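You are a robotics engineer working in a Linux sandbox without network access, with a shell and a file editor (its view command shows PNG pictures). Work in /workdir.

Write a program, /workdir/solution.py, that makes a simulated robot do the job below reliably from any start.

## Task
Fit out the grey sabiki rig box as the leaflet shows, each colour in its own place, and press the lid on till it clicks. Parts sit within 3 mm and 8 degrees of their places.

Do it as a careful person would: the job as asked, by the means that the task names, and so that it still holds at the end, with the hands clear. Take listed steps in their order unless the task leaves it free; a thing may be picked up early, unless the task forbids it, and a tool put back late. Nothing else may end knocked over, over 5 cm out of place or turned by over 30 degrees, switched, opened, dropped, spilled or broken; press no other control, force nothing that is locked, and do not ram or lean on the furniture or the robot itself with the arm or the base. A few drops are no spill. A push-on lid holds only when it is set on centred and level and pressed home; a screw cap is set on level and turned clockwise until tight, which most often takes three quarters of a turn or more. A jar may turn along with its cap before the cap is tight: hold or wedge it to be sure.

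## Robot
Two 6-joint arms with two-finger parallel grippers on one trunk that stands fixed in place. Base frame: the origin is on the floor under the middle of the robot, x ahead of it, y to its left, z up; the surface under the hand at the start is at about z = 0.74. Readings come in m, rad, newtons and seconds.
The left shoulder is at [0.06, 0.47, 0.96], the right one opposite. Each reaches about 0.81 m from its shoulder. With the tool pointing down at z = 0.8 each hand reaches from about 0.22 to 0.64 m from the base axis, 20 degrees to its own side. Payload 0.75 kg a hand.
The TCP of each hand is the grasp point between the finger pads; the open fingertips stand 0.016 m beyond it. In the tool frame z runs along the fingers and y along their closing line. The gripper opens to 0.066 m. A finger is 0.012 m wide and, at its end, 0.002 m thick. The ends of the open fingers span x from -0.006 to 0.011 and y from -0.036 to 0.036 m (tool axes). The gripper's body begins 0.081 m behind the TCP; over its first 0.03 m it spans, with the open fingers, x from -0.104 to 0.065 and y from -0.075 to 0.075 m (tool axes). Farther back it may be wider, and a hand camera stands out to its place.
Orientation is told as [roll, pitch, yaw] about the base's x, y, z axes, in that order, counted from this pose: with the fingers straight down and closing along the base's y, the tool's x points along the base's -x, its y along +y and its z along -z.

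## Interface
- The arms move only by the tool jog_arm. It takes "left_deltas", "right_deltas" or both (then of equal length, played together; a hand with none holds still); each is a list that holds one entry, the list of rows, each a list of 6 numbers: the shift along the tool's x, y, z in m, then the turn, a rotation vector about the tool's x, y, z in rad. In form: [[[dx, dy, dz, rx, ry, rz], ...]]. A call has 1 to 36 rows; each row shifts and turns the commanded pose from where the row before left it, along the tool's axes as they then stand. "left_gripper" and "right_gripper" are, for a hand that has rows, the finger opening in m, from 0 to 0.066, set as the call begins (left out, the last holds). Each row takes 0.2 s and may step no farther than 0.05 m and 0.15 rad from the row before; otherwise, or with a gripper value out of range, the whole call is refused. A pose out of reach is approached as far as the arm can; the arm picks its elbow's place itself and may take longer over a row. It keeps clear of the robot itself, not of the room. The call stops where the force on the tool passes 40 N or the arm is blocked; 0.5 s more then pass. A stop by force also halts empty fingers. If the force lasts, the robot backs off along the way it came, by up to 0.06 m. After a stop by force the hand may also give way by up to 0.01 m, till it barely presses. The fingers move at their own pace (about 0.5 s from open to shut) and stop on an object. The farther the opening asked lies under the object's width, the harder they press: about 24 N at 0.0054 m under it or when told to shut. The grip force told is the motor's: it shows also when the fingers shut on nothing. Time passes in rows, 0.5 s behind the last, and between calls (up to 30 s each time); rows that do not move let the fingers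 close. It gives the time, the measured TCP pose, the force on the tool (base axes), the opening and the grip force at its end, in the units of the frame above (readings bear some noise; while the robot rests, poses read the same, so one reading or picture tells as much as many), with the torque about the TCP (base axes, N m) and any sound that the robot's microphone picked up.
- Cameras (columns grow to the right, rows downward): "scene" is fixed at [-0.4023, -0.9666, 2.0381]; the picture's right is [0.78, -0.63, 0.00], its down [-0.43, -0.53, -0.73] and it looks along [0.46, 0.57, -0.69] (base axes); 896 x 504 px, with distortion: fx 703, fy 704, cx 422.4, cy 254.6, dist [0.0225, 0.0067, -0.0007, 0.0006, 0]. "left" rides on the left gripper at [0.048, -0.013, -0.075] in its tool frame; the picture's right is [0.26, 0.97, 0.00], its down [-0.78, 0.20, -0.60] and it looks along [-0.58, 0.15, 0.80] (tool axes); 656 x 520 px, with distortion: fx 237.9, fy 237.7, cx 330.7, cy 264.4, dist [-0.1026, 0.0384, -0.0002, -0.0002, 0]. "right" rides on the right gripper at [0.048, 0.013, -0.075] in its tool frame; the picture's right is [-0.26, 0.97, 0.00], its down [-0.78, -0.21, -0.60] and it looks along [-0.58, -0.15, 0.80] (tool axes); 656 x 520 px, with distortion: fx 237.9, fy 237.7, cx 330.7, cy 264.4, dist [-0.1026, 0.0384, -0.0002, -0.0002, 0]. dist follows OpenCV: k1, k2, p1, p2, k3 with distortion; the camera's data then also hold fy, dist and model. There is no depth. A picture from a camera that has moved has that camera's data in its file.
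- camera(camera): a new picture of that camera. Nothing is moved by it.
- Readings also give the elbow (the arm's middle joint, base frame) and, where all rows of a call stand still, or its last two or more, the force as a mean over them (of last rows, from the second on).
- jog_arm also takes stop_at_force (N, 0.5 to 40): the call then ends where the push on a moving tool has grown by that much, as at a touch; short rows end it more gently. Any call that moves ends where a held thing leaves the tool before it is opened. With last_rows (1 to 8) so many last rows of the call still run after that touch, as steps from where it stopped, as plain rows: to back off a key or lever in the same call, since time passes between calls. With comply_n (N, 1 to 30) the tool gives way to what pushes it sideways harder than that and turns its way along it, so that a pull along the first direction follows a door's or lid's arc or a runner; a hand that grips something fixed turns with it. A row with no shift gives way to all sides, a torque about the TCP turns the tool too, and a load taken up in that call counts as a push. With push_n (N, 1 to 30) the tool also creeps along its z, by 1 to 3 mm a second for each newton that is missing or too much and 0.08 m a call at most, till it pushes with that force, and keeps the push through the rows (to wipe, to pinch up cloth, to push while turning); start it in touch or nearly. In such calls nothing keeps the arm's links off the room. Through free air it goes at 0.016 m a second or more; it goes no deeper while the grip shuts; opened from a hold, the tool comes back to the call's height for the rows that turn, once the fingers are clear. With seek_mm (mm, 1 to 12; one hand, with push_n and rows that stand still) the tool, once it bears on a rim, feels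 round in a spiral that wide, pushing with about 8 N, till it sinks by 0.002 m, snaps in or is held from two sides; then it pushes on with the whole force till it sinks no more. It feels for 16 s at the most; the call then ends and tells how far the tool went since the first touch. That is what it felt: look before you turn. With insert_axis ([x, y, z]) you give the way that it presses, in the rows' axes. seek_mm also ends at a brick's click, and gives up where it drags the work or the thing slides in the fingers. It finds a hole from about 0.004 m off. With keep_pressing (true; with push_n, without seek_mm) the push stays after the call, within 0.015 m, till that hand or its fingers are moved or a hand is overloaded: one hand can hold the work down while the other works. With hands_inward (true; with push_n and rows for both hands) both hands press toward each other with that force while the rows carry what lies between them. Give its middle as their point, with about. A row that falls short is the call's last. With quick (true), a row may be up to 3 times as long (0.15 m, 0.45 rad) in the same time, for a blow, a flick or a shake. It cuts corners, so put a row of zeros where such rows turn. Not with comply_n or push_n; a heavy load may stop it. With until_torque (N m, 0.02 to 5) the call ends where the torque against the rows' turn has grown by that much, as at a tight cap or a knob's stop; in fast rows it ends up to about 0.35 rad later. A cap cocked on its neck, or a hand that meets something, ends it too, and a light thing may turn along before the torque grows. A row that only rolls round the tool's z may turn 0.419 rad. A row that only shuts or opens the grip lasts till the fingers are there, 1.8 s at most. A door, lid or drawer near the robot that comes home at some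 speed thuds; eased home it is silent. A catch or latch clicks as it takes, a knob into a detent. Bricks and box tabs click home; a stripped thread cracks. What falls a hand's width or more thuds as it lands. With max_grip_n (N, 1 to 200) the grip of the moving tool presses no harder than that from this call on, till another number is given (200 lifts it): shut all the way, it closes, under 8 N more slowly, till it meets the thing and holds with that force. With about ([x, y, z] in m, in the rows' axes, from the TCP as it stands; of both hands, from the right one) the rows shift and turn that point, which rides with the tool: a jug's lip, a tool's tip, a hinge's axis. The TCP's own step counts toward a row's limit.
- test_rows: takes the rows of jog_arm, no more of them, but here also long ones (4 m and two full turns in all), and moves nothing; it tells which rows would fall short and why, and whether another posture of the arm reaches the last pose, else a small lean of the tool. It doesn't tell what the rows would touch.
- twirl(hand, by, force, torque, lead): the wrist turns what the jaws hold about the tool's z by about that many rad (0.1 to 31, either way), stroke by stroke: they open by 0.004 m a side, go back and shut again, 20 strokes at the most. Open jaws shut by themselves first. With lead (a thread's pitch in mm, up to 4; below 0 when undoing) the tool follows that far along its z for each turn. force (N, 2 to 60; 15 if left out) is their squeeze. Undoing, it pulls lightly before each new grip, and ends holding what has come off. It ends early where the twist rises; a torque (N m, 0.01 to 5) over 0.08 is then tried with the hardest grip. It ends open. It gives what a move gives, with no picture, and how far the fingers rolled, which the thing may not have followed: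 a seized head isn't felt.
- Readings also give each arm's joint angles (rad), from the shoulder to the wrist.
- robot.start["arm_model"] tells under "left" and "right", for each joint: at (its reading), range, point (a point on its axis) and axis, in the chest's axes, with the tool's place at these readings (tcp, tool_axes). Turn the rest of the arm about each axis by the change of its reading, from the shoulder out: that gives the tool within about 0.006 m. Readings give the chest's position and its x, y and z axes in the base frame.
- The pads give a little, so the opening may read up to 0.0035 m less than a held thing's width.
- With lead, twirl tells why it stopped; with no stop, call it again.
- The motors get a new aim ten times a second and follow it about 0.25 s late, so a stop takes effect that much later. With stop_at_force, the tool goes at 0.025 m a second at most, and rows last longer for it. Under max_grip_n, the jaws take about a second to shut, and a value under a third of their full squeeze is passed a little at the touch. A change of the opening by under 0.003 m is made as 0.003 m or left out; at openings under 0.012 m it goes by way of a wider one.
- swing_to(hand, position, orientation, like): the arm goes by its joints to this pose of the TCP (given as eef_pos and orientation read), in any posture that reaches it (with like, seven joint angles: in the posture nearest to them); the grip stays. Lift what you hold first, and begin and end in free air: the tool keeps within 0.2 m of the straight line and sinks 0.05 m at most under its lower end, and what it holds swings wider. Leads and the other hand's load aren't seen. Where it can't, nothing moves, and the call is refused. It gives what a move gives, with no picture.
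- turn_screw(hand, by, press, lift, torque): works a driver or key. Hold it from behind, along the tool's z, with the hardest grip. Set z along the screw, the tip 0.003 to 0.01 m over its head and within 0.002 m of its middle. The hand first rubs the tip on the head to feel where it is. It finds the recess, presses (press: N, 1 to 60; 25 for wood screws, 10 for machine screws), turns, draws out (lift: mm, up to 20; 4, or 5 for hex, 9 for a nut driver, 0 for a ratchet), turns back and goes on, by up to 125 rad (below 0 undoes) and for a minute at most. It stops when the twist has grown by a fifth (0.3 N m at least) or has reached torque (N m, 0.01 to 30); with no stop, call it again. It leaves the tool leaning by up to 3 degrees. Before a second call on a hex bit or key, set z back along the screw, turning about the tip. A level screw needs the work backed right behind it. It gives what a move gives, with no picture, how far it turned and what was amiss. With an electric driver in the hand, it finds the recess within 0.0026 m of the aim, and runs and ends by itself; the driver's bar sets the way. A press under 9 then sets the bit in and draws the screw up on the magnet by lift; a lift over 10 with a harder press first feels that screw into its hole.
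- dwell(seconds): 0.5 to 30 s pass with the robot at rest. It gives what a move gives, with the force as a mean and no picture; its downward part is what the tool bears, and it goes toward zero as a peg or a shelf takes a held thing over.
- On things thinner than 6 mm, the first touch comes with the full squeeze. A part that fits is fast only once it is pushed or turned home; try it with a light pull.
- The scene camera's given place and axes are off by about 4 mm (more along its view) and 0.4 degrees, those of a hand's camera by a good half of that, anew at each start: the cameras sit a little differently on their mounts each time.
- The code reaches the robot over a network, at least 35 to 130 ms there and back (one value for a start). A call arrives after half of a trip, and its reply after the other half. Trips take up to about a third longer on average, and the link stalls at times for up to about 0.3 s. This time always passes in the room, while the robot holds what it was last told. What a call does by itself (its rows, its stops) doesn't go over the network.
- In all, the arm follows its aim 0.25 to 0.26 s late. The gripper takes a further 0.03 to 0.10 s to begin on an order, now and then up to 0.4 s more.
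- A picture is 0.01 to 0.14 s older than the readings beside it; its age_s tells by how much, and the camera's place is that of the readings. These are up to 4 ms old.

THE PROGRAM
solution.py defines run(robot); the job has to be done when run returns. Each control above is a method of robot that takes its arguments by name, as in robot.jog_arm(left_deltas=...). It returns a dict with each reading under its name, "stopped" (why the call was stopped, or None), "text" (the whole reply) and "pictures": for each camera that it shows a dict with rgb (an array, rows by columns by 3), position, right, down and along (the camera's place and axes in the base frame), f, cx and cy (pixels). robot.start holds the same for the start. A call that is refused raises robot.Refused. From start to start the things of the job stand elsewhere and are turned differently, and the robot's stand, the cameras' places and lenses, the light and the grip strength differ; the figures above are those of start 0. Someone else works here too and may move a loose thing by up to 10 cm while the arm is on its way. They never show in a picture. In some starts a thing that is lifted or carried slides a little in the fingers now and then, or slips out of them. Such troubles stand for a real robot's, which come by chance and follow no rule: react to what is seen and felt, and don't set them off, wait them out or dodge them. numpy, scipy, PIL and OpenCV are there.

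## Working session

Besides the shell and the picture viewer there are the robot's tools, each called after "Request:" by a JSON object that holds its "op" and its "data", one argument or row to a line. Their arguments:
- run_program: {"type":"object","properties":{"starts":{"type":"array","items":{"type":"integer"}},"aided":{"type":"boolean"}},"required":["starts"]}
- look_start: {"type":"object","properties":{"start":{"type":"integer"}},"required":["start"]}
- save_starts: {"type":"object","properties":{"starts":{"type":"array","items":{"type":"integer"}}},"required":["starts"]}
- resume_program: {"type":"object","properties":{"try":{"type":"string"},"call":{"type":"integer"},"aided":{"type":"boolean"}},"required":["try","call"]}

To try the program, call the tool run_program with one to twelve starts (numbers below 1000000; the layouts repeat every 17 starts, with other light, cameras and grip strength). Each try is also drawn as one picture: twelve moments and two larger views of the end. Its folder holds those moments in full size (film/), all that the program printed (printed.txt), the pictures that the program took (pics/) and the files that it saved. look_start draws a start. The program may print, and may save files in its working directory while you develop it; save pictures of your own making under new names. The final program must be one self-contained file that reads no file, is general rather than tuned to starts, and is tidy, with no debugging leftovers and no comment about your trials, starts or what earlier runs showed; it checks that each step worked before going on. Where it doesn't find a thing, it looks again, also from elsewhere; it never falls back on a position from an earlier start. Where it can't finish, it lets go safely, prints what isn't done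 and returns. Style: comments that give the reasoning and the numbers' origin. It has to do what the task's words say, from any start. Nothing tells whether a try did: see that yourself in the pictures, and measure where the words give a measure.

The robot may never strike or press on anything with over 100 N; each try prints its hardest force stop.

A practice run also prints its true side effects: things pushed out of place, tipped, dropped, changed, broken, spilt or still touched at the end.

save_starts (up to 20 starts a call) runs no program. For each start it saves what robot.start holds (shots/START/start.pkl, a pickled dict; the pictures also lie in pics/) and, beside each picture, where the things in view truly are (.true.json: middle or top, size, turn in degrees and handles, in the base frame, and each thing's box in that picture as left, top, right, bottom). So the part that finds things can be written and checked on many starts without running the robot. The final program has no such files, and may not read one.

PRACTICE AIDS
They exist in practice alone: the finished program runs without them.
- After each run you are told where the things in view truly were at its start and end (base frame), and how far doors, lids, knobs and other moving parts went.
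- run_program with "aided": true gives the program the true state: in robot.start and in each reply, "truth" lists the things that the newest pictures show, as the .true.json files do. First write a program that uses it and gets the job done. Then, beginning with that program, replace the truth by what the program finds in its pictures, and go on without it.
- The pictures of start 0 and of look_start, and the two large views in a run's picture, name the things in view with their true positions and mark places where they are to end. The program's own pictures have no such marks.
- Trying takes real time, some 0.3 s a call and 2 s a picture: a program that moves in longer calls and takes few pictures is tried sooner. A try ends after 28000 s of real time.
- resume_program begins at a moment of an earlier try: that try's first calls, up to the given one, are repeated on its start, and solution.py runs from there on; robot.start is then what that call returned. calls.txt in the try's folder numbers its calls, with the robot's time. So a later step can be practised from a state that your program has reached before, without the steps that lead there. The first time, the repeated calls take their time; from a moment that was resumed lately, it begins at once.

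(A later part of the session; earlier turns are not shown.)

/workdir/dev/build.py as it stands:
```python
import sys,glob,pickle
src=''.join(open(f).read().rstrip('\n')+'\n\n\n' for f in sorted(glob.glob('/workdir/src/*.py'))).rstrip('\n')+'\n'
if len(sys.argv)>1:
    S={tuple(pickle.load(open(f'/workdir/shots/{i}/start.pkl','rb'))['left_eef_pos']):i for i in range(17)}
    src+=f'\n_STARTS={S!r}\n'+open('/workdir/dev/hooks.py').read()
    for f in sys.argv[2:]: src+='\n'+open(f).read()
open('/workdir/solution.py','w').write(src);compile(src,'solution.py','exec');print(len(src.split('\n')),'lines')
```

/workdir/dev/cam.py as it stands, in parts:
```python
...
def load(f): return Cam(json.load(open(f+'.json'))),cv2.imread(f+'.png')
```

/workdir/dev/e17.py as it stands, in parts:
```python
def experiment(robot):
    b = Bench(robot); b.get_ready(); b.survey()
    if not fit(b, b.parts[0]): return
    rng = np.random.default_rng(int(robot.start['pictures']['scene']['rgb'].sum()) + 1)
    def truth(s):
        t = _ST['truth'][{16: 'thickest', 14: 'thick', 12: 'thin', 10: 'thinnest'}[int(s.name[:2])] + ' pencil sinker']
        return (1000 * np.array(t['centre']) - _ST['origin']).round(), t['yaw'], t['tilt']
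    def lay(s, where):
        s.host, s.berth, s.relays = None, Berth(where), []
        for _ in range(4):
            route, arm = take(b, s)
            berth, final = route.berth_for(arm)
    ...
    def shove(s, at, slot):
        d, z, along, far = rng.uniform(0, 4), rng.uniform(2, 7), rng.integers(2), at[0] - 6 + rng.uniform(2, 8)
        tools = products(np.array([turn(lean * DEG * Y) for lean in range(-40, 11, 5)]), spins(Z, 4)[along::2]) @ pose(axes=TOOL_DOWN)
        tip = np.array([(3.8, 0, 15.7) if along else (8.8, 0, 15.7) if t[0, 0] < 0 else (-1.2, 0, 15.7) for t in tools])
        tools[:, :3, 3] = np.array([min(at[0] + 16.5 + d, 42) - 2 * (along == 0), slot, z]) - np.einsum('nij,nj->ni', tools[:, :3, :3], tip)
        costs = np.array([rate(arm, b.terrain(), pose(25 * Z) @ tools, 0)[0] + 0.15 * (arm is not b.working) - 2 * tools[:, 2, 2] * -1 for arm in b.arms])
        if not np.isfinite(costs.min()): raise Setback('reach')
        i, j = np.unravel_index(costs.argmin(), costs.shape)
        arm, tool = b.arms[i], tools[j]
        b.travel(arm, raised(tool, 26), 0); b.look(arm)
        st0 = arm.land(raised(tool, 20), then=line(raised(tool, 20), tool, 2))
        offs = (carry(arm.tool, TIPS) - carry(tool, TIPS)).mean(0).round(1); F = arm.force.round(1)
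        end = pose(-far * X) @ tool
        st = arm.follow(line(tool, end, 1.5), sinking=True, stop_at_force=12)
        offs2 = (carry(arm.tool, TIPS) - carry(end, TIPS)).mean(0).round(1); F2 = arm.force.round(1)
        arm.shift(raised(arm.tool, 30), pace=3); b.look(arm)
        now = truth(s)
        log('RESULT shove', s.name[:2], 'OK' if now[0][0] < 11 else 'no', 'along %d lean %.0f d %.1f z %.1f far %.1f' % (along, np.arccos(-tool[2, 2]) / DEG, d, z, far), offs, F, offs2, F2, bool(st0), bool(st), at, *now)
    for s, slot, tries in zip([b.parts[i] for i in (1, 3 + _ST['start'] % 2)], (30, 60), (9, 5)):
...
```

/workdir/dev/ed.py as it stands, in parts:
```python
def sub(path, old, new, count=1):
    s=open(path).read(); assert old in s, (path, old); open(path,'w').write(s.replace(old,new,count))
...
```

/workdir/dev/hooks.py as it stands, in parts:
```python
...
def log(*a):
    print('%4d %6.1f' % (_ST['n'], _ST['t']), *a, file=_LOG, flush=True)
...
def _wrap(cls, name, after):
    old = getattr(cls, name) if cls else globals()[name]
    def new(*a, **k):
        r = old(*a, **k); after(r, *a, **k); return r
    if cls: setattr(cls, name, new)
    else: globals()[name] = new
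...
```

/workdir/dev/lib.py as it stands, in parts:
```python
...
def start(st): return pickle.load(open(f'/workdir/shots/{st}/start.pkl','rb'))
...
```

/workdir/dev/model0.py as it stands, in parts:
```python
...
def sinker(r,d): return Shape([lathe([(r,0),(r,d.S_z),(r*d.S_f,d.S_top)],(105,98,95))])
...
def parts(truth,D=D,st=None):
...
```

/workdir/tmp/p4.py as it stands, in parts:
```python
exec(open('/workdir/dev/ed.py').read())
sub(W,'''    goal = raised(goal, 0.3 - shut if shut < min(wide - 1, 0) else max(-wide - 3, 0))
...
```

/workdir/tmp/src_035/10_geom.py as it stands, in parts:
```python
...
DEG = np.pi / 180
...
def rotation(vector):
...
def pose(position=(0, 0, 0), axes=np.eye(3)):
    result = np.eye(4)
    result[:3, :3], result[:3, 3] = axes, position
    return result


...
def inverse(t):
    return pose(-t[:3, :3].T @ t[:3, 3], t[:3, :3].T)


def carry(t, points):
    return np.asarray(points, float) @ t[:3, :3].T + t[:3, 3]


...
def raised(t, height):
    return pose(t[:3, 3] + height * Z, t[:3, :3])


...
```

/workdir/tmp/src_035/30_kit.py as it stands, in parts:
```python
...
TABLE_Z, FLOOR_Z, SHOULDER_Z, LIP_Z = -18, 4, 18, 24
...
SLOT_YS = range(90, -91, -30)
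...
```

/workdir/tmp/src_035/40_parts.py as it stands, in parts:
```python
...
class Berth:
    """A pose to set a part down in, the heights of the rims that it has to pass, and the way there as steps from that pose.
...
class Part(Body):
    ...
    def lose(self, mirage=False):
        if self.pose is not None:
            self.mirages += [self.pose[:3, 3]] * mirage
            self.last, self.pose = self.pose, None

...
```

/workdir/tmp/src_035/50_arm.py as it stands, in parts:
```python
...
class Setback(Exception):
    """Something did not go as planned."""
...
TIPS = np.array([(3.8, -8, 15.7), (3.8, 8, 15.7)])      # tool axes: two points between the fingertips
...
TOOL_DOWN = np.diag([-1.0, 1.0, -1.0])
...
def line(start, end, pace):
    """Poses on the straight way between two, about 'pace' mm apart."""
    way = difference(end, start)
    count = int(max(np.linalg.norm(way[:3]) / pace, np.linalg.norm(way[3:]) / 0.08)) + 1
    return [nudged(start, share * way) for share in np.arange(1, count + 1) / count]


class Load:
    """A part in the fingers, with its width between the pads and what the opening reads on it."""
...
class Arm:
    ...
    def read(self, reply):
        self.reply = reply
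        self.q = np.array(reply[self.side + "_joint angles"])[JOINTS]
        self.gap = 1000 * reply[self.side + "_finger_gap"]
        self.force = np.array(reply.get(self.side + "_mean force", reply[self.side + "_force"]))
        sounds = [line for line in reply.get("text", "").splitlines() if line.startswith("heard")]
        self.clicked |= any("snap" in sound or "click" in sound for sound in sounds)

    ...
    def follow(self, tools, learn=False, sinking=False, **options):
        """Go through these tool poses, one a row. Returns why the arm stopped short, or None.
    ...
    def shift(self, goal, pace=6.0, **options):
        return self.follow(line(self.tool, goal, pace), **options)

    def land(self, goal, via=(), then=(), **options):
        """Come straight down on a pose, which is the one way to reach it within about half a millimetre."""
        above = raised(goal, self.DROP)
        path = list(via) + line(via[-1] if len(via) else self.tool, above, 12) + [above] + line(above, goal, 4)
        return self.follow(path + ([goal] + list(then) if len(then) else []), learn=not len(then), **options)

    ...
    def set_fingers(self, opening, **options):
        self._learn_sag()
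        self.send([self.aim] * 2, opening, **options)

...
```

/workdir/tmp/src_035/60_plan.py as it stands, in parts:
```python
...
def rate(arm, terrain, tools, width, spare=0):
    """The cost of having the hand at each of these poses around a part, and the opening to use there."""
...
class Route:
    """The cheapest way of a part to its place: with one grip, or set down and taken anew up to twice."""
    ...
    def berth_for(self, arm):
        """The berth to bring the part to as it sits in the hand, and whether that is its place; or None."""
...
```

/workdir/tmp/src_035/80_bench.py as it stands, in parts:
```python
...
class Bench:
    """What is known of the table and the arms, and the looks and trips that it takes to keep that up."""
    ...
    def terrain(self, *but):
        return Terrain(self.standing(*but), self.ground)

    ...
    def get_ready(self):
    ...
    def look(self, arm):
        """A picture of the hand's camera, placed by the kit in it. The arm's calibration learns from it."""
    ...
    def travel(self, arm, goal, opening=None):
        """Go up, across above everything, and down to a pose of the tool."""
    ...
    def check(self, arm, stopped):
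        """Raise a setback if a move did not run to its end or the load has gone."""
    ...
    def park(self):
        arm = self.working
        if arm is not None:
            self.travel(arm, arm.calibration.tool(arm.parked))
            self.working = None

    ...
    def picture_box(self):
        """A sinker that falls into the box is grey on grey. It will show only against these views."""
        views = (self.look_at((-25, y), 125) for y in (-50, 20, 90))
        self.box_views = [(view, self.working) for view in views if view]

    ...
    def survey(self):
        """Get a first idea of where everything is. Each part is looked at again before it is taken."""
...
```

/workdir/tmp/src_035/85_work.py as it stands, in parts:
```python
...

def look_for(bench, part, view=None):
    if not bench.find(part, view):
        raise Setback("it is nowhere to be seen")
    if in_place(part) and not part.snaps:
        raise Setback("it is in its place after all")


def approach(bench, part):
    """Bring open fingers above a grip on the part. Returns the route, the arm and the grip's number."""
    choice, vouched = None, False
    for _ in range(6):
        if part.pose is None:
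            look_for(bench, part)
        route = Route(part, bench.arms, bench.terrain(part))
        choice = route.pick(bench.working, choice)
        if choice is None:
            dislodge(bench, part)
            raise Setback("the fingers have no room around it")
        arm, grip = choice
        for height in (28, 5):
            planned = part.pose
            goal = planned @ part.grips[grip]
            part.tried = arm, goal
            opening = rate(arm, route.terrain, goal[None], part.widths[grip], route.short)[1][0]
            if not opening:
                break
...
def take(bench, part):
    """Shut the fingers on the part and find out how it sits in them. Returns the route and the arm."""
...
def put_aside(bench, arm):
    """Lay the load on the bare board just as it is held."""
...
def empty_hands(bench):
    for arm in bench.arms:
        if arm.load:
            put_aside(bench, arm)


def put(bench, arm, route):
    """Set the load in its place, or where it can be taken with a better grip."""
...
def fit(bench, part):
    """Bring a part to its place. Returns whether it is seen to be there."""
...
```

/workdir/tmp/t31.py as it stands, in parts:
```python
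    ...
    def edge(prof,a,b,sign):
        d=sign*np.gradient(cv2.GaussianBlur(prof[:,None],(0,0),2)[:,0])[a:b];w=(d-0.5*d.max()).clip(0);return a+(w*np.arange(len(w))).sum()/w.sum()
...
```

```bash
cd /workdir && cat dev/ed.py && python3 - <<'EOF'
exec(open('dev/ed.py').read())
sub(W, '''def look_for(bench, part, view=None):''', '''def slot_under(part):
    """The y of the winder's slot that a sinker lies along, or None."""
    x, y, z = part.pose[:3, 3]
    lies_along = part.eye is not None and abs(part.pose[0, 2]) > 0.9 and -5 < x < 30 and z < 24
    return next((slot_y for slot_y in SLOT_YS if lies_along and abs(y - slot_y) < 6), None)


def reach_in(bench, corner, opening, wall=0):
    """Lower the fingertips' front corner to a point, with the hand closing along y and as upright as the reach lets it.

    Behind a wall that stands so many mm over the point, the corner keeps back by the slope of the fingers' edge.
    Returns the arm and the pose that the tool was sent to.
    """
    for lean, arm in itertools.product(range(0, 45, 5), sorted(bench.arms, key=lambda arm: arm is not bench.working)):
        axes = rotation(-lean * DEG * Y) @ TOOL_DOWN
        tool = pose(corner + wall * np.tan((11 + lean) * DEG) * X - axes @ (8.8, 0, 15.7), axes)
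        if rate(arm, bench.terrain(), raised(tool, 25)[None], 0)[0][0] < 2.5:
            bench.travel(arm, raised(tool, 26), opening)
            bench.look(arm)
            bench.check(arm, arm.land(raised(tool, 18), then=line(raised(tool, 18), tool, 2)))
            return arm, tool
    raise Setback("it is out of reach")


def fish_out(bench, sinker):
    """Get a sinker out of a winder's slot, whose ribs hide its sides, and lay it on the board.

    Its tail can be pinched when it lies up on the rail. Pressing on the eye tips the tail up, and dragging the eye
    forward then brings the tail there: from 33 mm behind the box's middle, the eye has 13 mm to go.
    """
    slot_y, width, tail_x = slot_under(sinker), 2 * sinker.half[0], sinker.pose[0, 3] - sinker.half[2]
    opening = width + (2.4 if width > 12 else 0.5)      # the fingertips rest on the ribs, or go in beside a thin one
    for attempt in range(4):
        if attempt:
            arm, tool = reach_in(bench, (33, slot_y, FLOOR_Z + 1), 0)
            arm.follow(line(tool, pose(-13 * X) @ tool, 1.5), sinking=True, stop_at_force=12)       # more slides the board
            bench.check(arm, arm.shift(raised(arm.tool, 30), pace=3))
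        # The rack's rear face is at -16.6 and its top 15 mm over the ribs, on which the tips press lightly.
        arm, tool = reach_in(bench, (-15.8 if attempt else max(-15.8, tail_x - 3), slot_y, 17), opening, wall=15)
        arm.set_fingers(0, max_grip_n=sinker.squeeze)
        if abs(arm.gap - width) < 3:
            lying = pose(carry(arm.tool, TIPS).mean(0) + (14, 0, -5), rotation(103 * DEG * Y))
            arm.load = Load(sinker, inverse(arm.tool) @ lying, width, arm.gap)
            return put_aside(bench, arm)
        arm.set_fingers(opening + 5)
        bench.check(arm, arm.shift(raised(tool, 25)))
    sinker.lose()
    raise Setback("it stays in a winder's slot")


def look_for(bench, part, view=None):''')
sub(W, '''            look_for(bench, part)
        route = Route(part, bench.arms, bench.terrain(part))
''', '''            look_for(bench, part)
        if slot_under(part) is not None:
            fish_out(bench, part)
            continue
        route = Route(part, bench.arms, bench.terrain(part))
''')
EOF
cat > dev/e18.py <<'EOF'
def experiment(robot):
    b = Bench(robot); b.get_ready(); b.survey()
    rng = np.random.default_rng(int(robot.start['pictures']['scene']['rgb'].sum()) + 1)
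    if not fit(b, b.parts[0]): return
    b.picture_box()
    def truth(s):
        t = _ST['truth'][{16: 'thickest', 14: 'thick', 12: 'thin', 10: 'thinnest'}[int(s.name[:2])] + ' pencil sinker']
        return (1000 * np.array(t['centre']) - _ST['origin']).round(), t['yaw'], t['tilt']
    now = [None]
    _wrap(Bench, 'examine', lambda r, bb, p, *a, **k: 'mm' in p.name and log('   TRUE', *truth(p)))
    _wrap(None, 'reach_in', lambda r, bb, c, o, **k: log('REACH', np.round(c), o, 'lean %.0f' % (np.arccos(-r[1][2, 2]) / DEG), (carry(r[0].tool, TIPS) - carry(r[1], TIPS)).mean(0).round(1), *truth(now[0])))
    def lay(s, where):
        keep = s.host, s.berth, s.relays
        s.host, s.berth, s.relays = None, Berth(where), []
        try:
            for _ in range(4):
                route, arm = take(b, s)
                berth, final = route.berth_for(arm)
                if final:
                    b.travel(arm, berth.pose @ inverse(arm.load.pose)); arm.set_fingers(arm.gap + 10); arm.load = None
                    b.check(arm, arm.shift(raised(arm.tool, 30))); b.look(arm)
                    return True
                put(b, arm, route)
        finally: s.host, s.berth, s.relays = keep
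    for s, slot in ((b.parts[1], rng.choice([30, 30, 0])), (b.parts[2 + _ST['start'] % 3], 60)):
        now[0] = s
        try:
            if not lay(s, pose((rng.choice([8, 8, 19]), slot, 29), rotation(np.pi / 2 * Y))): continue
        except Setback as e:
            log('SETBACK', e); b.working.load = None; s.lose(); fit(b, s); continue
        s.pose = raised(s.place, 30); s.lose(); s.ambiguous = True
        log('CASE', s.name, *truth(s))
        ok = fit(b, s)
        log('RESULT', s.name, ok, *truth(s))
        if not ok: break
    empty_hands(b); b.park()
EOF
python3 dev/build.py dev dev/e18.py
```

```text
def sub(path, old, new, count=1):
    s=open(path).read(); assert old in s, (path, old); open(path,'w').write(s.replace(old,new,count))
def between(path, a, b, new):
    s=open(path).read(); i=s.index(a); j=s.index(b,i) if b else len(s); open(path,'w').write(s[:i]+new+s[j:])
G,V,K,P,A,L,F,B,W=['/workdir/src/'+n+'.py' for n in('10_geom','20_vision','30_kit','40_parts','50_arm','60_plan','70_find','80_bench','85_work')];H='/workdir/dev/hooks.py'
2637 lines
```

Request:
{"op": "run_program", "data": {
  "starts": [0,1,3,5,7,9,11,15],
  "aided": true
}}

```text
start 0: the program ran to its end; ended at 550 s after 223 calls; force stops 0; side effects: none; picture: runs/042_start0/film.png
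truly, at the start (base frame, m): sinker rack middle [0.323, 0.031, 0.773], turned 87.0 degrees; thinnest pencil sinker middle [0.325, 0.19, 0.783], turned -90.0 degrees; thin pencil sinker middle [0.325, 0.27, 0.783], turned -90.0 degrees; thick pencil sinker middle [0.325, 0.15, 0.783], turned -90.0 degrees; thickest pencil sinker middle [0.325, 0.23, 0.783], turned -90.0 degrees; long divider middle [0.56, -0.29, 0.774], turned -90.0 degrees; short divider middle [0.34, -0.06, 0.775], turned -90.0 degrees; short divider middle [0.34, -0.105, 0.775], turned -90.0 degrees; green bead tube middle [0.562, -0.157, 0.781], turned 79.0 degrees; pink bead tube middle [0.343, -0.268, 0.781], turned -171.0 degrees; snap carton middle [0.64, -0.294, 0.754], turned 102.0 degrees; red rig winder middle [0.465, 0.179, 0.784], turned 0.0 degrees; orange rig winder middle [0.465, 0.281, 0.784], turned 0.0 degrees; yellow rig winder middle [0.465, 0.111, 0.784], turned 0.0 degrees; green rig winder middle [0.465, 0.247, 0.784], turned 0.0 degrees; teal rig winder middle [0.465, 0.315, 0.784], turned 0.0 degrees
truly, at the end (base frame, m): sinker rack middle [0.448, 0.018, 0.777], turned -90.0 degrees; thinnest pencil sinker middle [0.325, 0.19, 0.783], turned -90.0 degrees; thin pencil sinker middle [0.325, 0.27, 0.783], turned -90.0 degrees; thick pencil sinker middle [0.448, 0.008, 0.792], turned -83.0 degrees; thickest pencil sinker middle [0.448, -0.013, 0.792], turned -103.0 degrees; long divider middle [0.56, -0.29, 0.774], turned -90.0 degrees; short divider middle [0.34, -0.06, 0.775], turned -90.0 degrees; short divider middle [0.34, -0.105, 0.775], turned -90.0 degrees; green bead tube middle [0.562, -0.157, 0.781], turned 79.0 degrees; pink bead tube middle [0.343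, -0.268, 0.781], turned -171.0 degrees; snap carton middle [0.64, -0.294, 0.754], turned 102.0 degrees; red rig winder middle [0.465, 0.179, 0.785], turned 0.0 degrees; orange rig winder middle [0.465, 0.281, 0.785], turned 0.0 degrees; yellow rig winder middle [0.465, 0.111, 0.785], turned 0.0 degrees; green rig winder middle [0.465, 0.247, 0.785], turned 0.0 degrees; teal rig winder middle [0.465, 0.315, 0.785], turned 0.0 degrees
14 mm sinker: it slipped out of the fingers

start 1: the program ran to its end; ended at 1001 s after 428 calls; force stops 0; side effects: none; picture: runs/042_start1/film.png
truly, at the start (base frame, m): sinker rack middle [0.34, 0.135, 0.773], turned -90.0 degrees; thinnest pencil sinker middle [0.325, 0.29, 0.783], turned -90.0 degrees; thin pencil sinker middle [0.325, 0.37, 0.783], turned -90.0 degrees; thick pencil sinker middle [0.325, 0.25, 0.783], turned -90.0 degrees; thickest pencil sinker middle [0.325, 0.33, 0.783], turned -90.0 degrees; long divider middle [0.56, -0.19, 0.774], turned -90.0 degrees; short divider middle [0.34, 0.04, 0.775], turned -90.0 degrees; short divider middle [0.34, -0.005, 0.775], turned -90.0 degrees; green bead tube middle [0.318, -0.162, 0.781], turned -38.0 degrees; pink bead tube middle [0.372, -0.164, 0.781], turned -87.0 degrees; snap carton middle [0.567, -0.044, 0.782], turned -113.0 degrees; red rig winder middle [0.465, 0.279, 0.784], turned 0.0 degrees; orange rig winder middle [0.465, 0.381, 0.784], turned 0.0 degrees; yellow rig winder middle [0.465, 0.211, 0.784], turned 0.0 degrees; green rig winder middle [0.465, 0.347, 0.784], turned 0.0 degrees; teal rig winder middle [0.465, 0.415, 0.784], turned 0.0 degrees
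truly, at the end (base frame, m): sinker rack middle [0.447, 0.118, 0.777], turned -90.0 degrees; thinnest pencil sinker middle [0.324, 0.29, 0.783], turned -90.0 degrees; thin pencil sinker middle [0.486, 0.122, 0.771], turned -70.0 degrees; thick pencil sinker middle [0.324, 0.25, 0.783], turned -90.0 degrees; thickest pencil sinker middle [0.447, 0.086, 0.792], turned 51.0 degrees; long divider middle [0.56, -0.19, 0.774], turned -90.0 degrees; short divider middle [0.339, 0.04, 0.775], turned -90.0 degrees; short divider middle [0.34, -0.005, 0.775], turned -90.0 degrees; green bead tube middle [0.318, -0.162, 0.781], turned -38.0 degrees; pink bead tube middle [0.372, -0.164, 0.781], turned -87.0 degrees; snap carton middle [0.567, -0.044, 0.782], turned -113.0 degrees; red rig winder middle [0.464, 0.279, 0.785], turned 0.0 degrees; orange rig winder middle [0.464, 0.381, 0.785], turned 0.0 degrees; yellow rig winder middle [0.464, 0.211, 0.785], turned 0.0 degrees; green rig winder middle [0.464, 0.347, 0.785], turned 0.0 degrees; teal rig winder middle [0.464, 0.415, 0.785], turned 0.0 degrees
12 mm sinker: the fingers have no room around it
12 mm sinker: it stays in a winder's slot
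12 mm sinker: it stays in a winder's slot
12 mm sinker: it stays in a winder's slot
12 mm sinker: it stays in a winder's slot

start 3: the program ran to its end; ended at 509 s after 209 calls; force stops 0; side effects: none; picture: runs/042_start3/film.png
truly, at the start (base frame, m): sinker rack middle [0.318, 0.052, 0.773], turned 171.0 degrees; thinnest pencil sinker middle [0.325, 0.24, 0.783], turned -90.0 degrees; thin pencil sinker middle [0.325, 0.32, 0.783], turned -90.0 degrees; thick pencil sinker middle [0.325, 0.2, 0.783], turned -90.0 degrees; thickest pencil sinker middle [0.325, 0.28, 0.783], turned -90.0 degrees; long divider middle [0.56, -0.24, 0.774], turned -90.0 degrees; short divider middle [0.34, -0.01, 0.775], turned -90.0 degrees; short divider middle [0.34, -0.055, 0.775], turned -90.0 degrees; green bead tube middle [0.615, -0.215, 0.751], turned 71.0 degrees; pink bead tube middle [0.388, -0.086, 0.781], turned 53.0 degrees; snap carton middle [0.33, -0.114, 0.782], turned -69.0 degrees; red rig winder middle [0.465, 0.229, 0.784], turned 0.0 degrees; orange rig winder middle [0.465, 0.331, 0.784], turned 0.0 degrees; yellow rig winder middle [0.465, 0.161, 0.784], turned 0.0 degrees; green rig winder middle [0.465, 0.297, 0.784], turned 0.0 degrees; teal rig winder middle [0.465, 0.365, 0.784], turned 0.0 degrees
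truly, at the end (base frame, m): sinker rack middle [0.448, 0.067, 0.777], turned -90.0 degrees; thinnest pencil sinker middle [0.325, 0.24, 0.783], turned -90.0 degrees; thin pencil sinker middle [0.325, 0.32, 0.783], turned -90.0 degrees; thick pencil sinker middle [0.448, 0.057, 0.792], turned -24.0 degrees; thickest pencil sinker middle [0.447, 0.036, 0.792], turned -28.0 degrees; long divider middle [0.56, -0.24, 0.774], turned -90.0 degrees; short divider middle [0.34, -0.01, 0.775], turned -90.0 degrees; short divider middle [0.34, -0.055, 0.775], turned -90.0 degrees; green bead tube middle [0.615, -0.215, 0.751], turned 71.0 degrees; pink bead tube middle [0.388, -0.086, 0.781], turned 53.0 degrees; snap carton middle [0.33, -0.114, 0.782], turned -69.0 degrees; red rig winder middle [0.465, 0.229, 0.785], turned 0.0 degrees; orange rig winder middle [0.465, 0.331, 0.785], turned 0.0 degrees; yellow rig winder middle [0.465, 0.161, 0.785], turned 0.0 degrees; green rig winder middle [0.465, 0.297, 0.785], turned 0.0 degrees; teal rig winder middle [0.465, 0.365, 0.785], turned 0.0 degrees
14 mm sinker: it slipped out of the fingers

start 5: the program ran to its end; ended at 904 s after 343 calls; force stops 0; side effects: none; picture: runs/042_start5/film.png
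truly, at the start (base frame, m): sinker rack middle [0.34, 0.085, 0.773], turned -90.0 degrees; thinnest pencil sinker middle [0.325, 0.24, 0.783], turned -90.0 degrees; thin pencil sinker middle [0.325, 0.32, 0.783], turned -90.0 degrees; thick pencil sinker middle [0.325, 0.2, 0.783], turned -90.0 degrees; thickest pencil sinker middle [0.325, 0.28, 0.783], turned -90.0 degrees; long divider middle [0.56, -0.24, 0.774], turned -90.0 degrees; short divider middle [0.34, -0.01, 0.775], turned -90.0 degrees; short divider middle [0.34, -0.055, 0.775], turned -90.0 degrees; green bead tube middle [0.58, -0.009, 0.781], turned -176.0 degrees; pink bead tube middle [0.392, -0.046, 0.781], turned -4.0 degrees; snap carton middle [0.353, -0.179, 0.782], turned -116.0 degrees; red rig winder middle [0.465, 0.229, 0.784], turned 0.0 degrees; orange rig winder middle [0.465, 0.331, 0.784], turned 0.0 degrees; yellow rig winder middle [0.465, 0.161, 0.784], turned 0.0 degrees; green rig winder middle [0.465, 0.297, 0.784], turned 0.0 degrees; teal rig winder middle [0.465, 0.365, 0.784], turned 0.0 degrees
truly, at the end (base frame, m): sinker rack middle [0.712, 0.418, 0.764], turned -106.0 degrees; thinnest pencil sinker middle [0.752, 0.411, 0.749], turned -107.0 degrees; thin pencil sinker middle [0.323, 0.32, 0.783], turned -90.0 degrees; thick pencil sinker middle [0.323, 0.2, 0.783], turned -90.0 degrees; thickest pencil sinker middle [0.714, 0.385, 0.774], turned 1.0 degrees; long divider middle [0.559, -0.239, 0.774], turned -90.0 degrees; short divider middle [0.339, -0.01, 0.775], turned -90.0 degrees; short divider middle [0.339, -0.055, 0.775], turned -90.0 degrees; green bead tube middle [0.608, -0.011, 0.751], turned -88.0 degrees; pink bead tube middle [0.391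, -0.046, 0.781], turned -3.0 degrees; snap carton middle [0.352, -0.179, 0.782], turned -116.0 degrees; red rig winder middle [0.464, 0.23, 0.785], turned -180.0 degrees; orange rig winder middle [0.463, 0.332, 0.785], turned -180.0 degrees; yellow rig winder middle [0.464, 0.162, 0.785], turned -180.0 degrees; green rig winder middle [0.463, 0.298, 0.785], turned -180.0 degrees; teal rig winder middle [0.463, 0.366, 0.785], turned -180.0 degrees
16 mm sinker: it slipped out of the fingers
10 mm sinker: it stays in a winder's slot
10 mm sinker: the pose is out of reach
10 mm sinker: a finger came down on something
10 mm sinker: a finger came down on something
10 mm sinker: it is never where it was last seen

start 7: the program ran to its end; ended at 1470 s after 603 calls; force stops 0; side effects: none; picture: runs/042_start7/film.png
truly, at the start (base frame, m): sinker rack middle [0.388, 0.02, 0.773], turned 92.0 degrees; thinnest pencil sinker middle [0.325, 0.24, 0.783], turned -90.0 degrees; thin pencil sinker middle [0.325, 0.32, 0.783], turned -90.0 degrees; thick pencil sinker middle [0.325, 0.2, 0.783], turned -90.0 degrees; thickest pencil sinker middle [0.325, 0.28, 0.783], turned -90.0 degrees; long divider middle [0.56, -0.24, 0.774], turned -90.0 degrees; short divider middle [0.34, -0.01, 0.775], turned -90.0 degrees; short divider middle [0.34, -0.055, 0.775], turned -90.0 degrees; green bead tube middle [0.317, -0.097, 0.781], turned -87.0 degrees; pink bead tube middle [0.357, -0.115, 0.781], turned -143.0 degrees; snap carton middle [0.351, -0.248, 0.782], turned -155.0 degrees; red rig winder middle [0.465, 0.229, 0.784], turned 0.0 degrees; orange rig winder middle [0.465, 0.331, 0.784], turned 0.0 degrees; yellow rig winder middle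 [0.465, 0.161, 0.784], turned 0.0 degrees; green rig winder middle [0.465, 0.297, 0.784], turned 0.0 degrees; teal rig winder middle [0.465, 0.365, 0.784], turned 0.0 degrees
truly, at the end (base frame, m): sinker rack middle [0.447, 0.068, 0.777], turned -89.0 degrees; thinnest pencil sinker middle [0.325, 0.241, 0.783], turned -90.0 degrees; thin pencil sinker middle [0.487, 0.073, 0.771], turned -98.0 degrees; thick pencil sinker middle [0.325, 0.2, 0.783], turned -90.0 degrees; thickest pencil sinker middle [0.448, 0.036, 0.792], turned 37.0 degrees; long divider middle [0.56, -0.24, 0.774], turned -90.0 degrees; short divider middle [0.34, -0.009, 0.775], turned -90.0 degrees; short divider middle [0.34, -0.054, 0.775], turned -90.0 degrees; green bead tube middle [0.317, -0.097, 0.781], turned -87.0 degrees; pink bead tube middle [0.357, -0.115, 0.781], turned -143.0 degrees; snap carton middle [0.351, -0.248, 0.782], turned -155.0 degrees; red rig winder middle [0.465, 0.23, 0.785], turned -180.0 degrees; orange rig winder middle [0.465, 0.332, 0.785], turned -180.0 degrees; yellow rig winder middle [0.465, 0.162, 0.785], turned -180.0 degrees; green rig winder middle [0.465, 0.298, 0.785], turned -180.0 degrees; teal rig winder middle [0.465, 0.366, 0.785], turned -180.0 degrees
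12 mm sinker: it stays in a winder's slot
12 mm sinker: it stays in a winder's slot
12 mm sinker: it stays in a winder's slot
12 mm sinker: it stays in a winder's slot
12 mm sinker: it stays in a winder's slot

start 9: the program ran to its end; ended at 403 s after 167 calls; force stops 0; side effects: none; picture: runs/042_start9/film.png
truly, at the start (base frame, m): sinker rack middle [0.38, 0.062, 0.773], turned -78.0 degrees; thinnest pencil sinker middle [0.325, 0.24, 0.783], turned -90.0 degrees; thin pencil sinker middle [0.325, 0.32, 0.783], turned -90.0 degrees; thick pencil sinker middle [0.325, 0.2, 0.783], turned -90.0 degrees; thickest pencil sinker middle [0.325, 0.28, 0.783], turned -90.0 degrees; long divider middle [0.56, -0.24, 0.774], turned -90.0 degrees; short divider middle [0.34, -0.01, 0.775], turned -90.0 degrees; short divider middle [0.34, -0.055, 0.775], turned -90.0 degrees; green bead tube middle [0.35, -0.153, 0.781], turned 69.0 degrees; pink bead tube middle [0.376, -0.22, 0.781], turned 177.0 degrees; snap carton middle [0.385, -0.03, 0.782], turned -2.0 degrees; red rig winder middle [0.465, 0.229, 0.784], turned 0.0 degrees; orange rig winder middle [0.465, 0.331, 0.784], turned 0.0 degrees; yellow rig winder middle [0.465, 0.161, 0.784], turned 0.0 degrees; green rig winder middle [0.465, 0.297, 0.784], turned 0.0 degrees; teal rig winder middle [0.465, 0.365, 0.784], turned 0.0 degrees
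truly, at the end (base frame, m): sinker rack middle [0.448, 0.067, 0.777], turned -90.0 degrees; thinnest pencil sinker middle [0.325, 0.24, 0.783], turned -90.0 degrees; thin pencil sinker middle [0.325, 0.32, 0.783], turned -90.0 degrees; thick pencil sinker middle [0.448, 0.057, 0.792], turned -2.0 degrees; thickest pencil sinker middle [0.386, 0.343, 0.78], turned -26.0 degrees; long divider middle [0.56, -0.24, 0.774], turned -90.0 degrees; short divider middle [0.34, -0.01, 0.775], turned -90.0 degrees; short divider middle [0.34, -0.055, 0.775], turned -90.0 degrees; green bead tube middle [0.35, -0.153, 0.781], turned 69.0 degrees; pink bead tube middle [0.376, -0.22, 0.781], turned 177.0 degrees; snap carton middle [0.385, -0.03, 0.782], turned -2.0 degrees; red rig winder middle [0.465, 0.229, 0.784], turned 0.0 degrees; orange rig winder middle [0.465, 0.331, 0.785], turned -180.0 degrees; yellow rig winder middle [0.465, 0.161, 0.785], turned -180.0 degrees; green rig winder middle [0.465, 0.297, 0.785], turned -180.0 degrees; teal rig winder middle [0.465, 0.365, 0.785], turned -180.0 degrees
14 mm sinker: it is never where it was last seen

start 11: the program ran to its end; ended at 459 s after 190 calls; force stops 0; side effects: none; picture: runs/042_start11/film.png
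truly, at the start (base frame, m): sinker rack middle [0.319, 0.053, 0.773], turned 6.0 degrees; thinnest pencil sinker middle [0.325, 0.24, 0.783], turned -90.0 degrees; thin pencil sinker middle [0.325, 0.32, 0.783], turned -90.0 degrees; thick pencil sinker middle [0.325, 0.2, 0.783], turned -90.0 degrees; thickest pencil sinker middle [0.325, 0.28, 0.783], turned -90.0 degrees; long divider middle [0.56, -0.24, 0.774], turned -90.0 degrees; short divider middle [0.34, -0.01, 0.775], turned -90.0 degrees; short divider middle [0.34, -0.055, 0.775], turned -90.0 degrees; green bead tube middle [0.335, -0.19, 0.781], turned -90.0 degrees; pink bead tube middle [0.352, -0.087, 0.781], turned -23.0 degrees; snap carton middle [0.352, -0.253, 0.782], turned -58.0 degrees; red rig winder middle [0.465, 0.229, 0.784], turned 0.0 degrees; orange rig winder middle [0.465, 0.331, 0.784], turned 0.0 degrees; yellow rig winder middle [0.465, 0.161, 0.784], turned 0.0 degrees; green rig winder middle [0.465, 0.297, 0.784], turned 0.0 degrees; teal rig winder middle [0.465, 0.365, 0.784], turned 0.0 degrees
truly, at the end (base frame, m): sinker rack middle [0.449, 0.068, 0.777], turned -91.0 degrees; thinnest pencil sinker middle [0.45, 0.103, 0.792], turned -102.0 degrees; thin pencil sinker middle [0.325, 0.32, 0.783], turned -90.0 degrees; thick pencil sinker middle [0.325, 0.2, 0.783], turned -90.0 degrees; thickest pencil sinker middle [0.449, 0.037, 0.792], turned -80.0 degrees; long divider middle [0.56, -0.24, 0.774], turned -90.0 degrees; short divider middle [0.34, -0.01, 0.775], turned -90.0 degrees; short divider middle [0.34, -0.055, 0.775], turned -90.0 degrees; green bead tube middle [0.335, -0.19, 0.781], turned -90.0 degrees; pink bead tube middle [0.352, -0.087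, 0.781], turned -23.0 degrees; snap carton middle [0.352, -0.253, 0.782], turned -58.0 degrees; red rig winder middle [0.465, 0.229, 0.785], turned 0.0 degrees; orange rig winder middle [0.465, 0.331, 0.785], turned 0.0 degrees; yellow rig winder middle [0.466, 0.161, 0.785], turned -180.0 degrees; green rig winder middle [0.465, 0.297, 0.785], turned 0.0 degrees; teal rig winder middle [0.465, 0.365, 0.785], turned 0.0 degrees

start 15: the program ran to its end; ended at 605 s after 246 calls; force stops 0; side effects: none; picture: runs/042_start15/film.png
truly, at the start (base frame, m): sinker rack middle [0.39, 0.135, 0.773], turned -90.0 degrees; thinnest pencil sinker middle [0.375, 0.29, 0.783], turned -90.0 degrees; thin pencil sinker middle [0.375, 0.37, 0.783], turned -90.0 degrees; thick pencil sinker middle [0.375, 0.25, 0.783], turned -90.0 degrees; thickest pencil sinker middle [0.375, 0.33, 0.783], turned -90.0 degrees; long divider middle [0.61, -0.19, 0.774], turned -90.0 degrees; short divider middle [0.39, 0.04, 0.775], turned -90.0 degrees; short divider middle [0.39, -0.005, 0.775], turned -90.0 degrees; green bead tube middle [0.419, -0.093, 0.781], turned -19.0 degrees; pink bead tube middle [0.447, 0.073, 0.781], turned 91.0 degrees; snap carton middle [0.418, -0.145, 0.782], turned -167.0 degrees; red rig winder middle [0.515, 0.279, 0.784], turned 0.0 degrees; orange rig winder middle [0.515, 0.381, 0.784], turned 0.0 degrees; yellow rig winder middle [0.515, 0.211, 0.784], turned 0.0 degrees; green rig winder middle [0.515, 0.347, 0.784], turned 0.0 degrees; teal rig winder middle [0.515, 0.415, 0.784], turned 0.0 degrees
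truly, at the end (base frame, m): sinker rack middle [0.497, 0.121, 0.777], turned -90.0 degrees; thinnest pencil sinker middle [0.374, 0.292, 0.783], turned -90.0 degrees; thin pencil sinker middle [0.374, 0.372, 0.783], turned -90.0 degrees; thick pencil sinker middle [0.497, 0.111, 0.792], turned 69.0 degrees; thickest pencil sinker middle [0.497, 0.089, 0.792], turned -101.0 degrees; long divider middle [0.61, -0.188, 0.774], turned -90.0 degrees; short divider middle [0.39, 0.042, 0.775], turned -90.0 degrees; short divider middle [0.39, -0.003, 0.775], turned -90.0 degrees; green bead tube middle [0.419, -0.091, 0.781], turned -19.0 degrees; pink bead tube middle [0.447, 0.075, 0.781], turned 91.0 degrees; snap carton middle [0.418, -0.143, 0.782], turned -167.0 degrees; red rig winder middle [0.515, 0.281, 0.785], turned -180.0 degrees; orange rig winder middle [0.514, 0.383, 0.785], turned -180.0 degrees; yellow rig winder middle [0.515, 0.213, 0.785], turned -180.0 degrees; green rig winder middle [0.514, 0.349, 0.784], turned -1.0 degrees; teal rig winder middle [0.515, 0.417, 0.784], turned 0.0 degrees
14 mm sinker: it stays in a winder's slot
```

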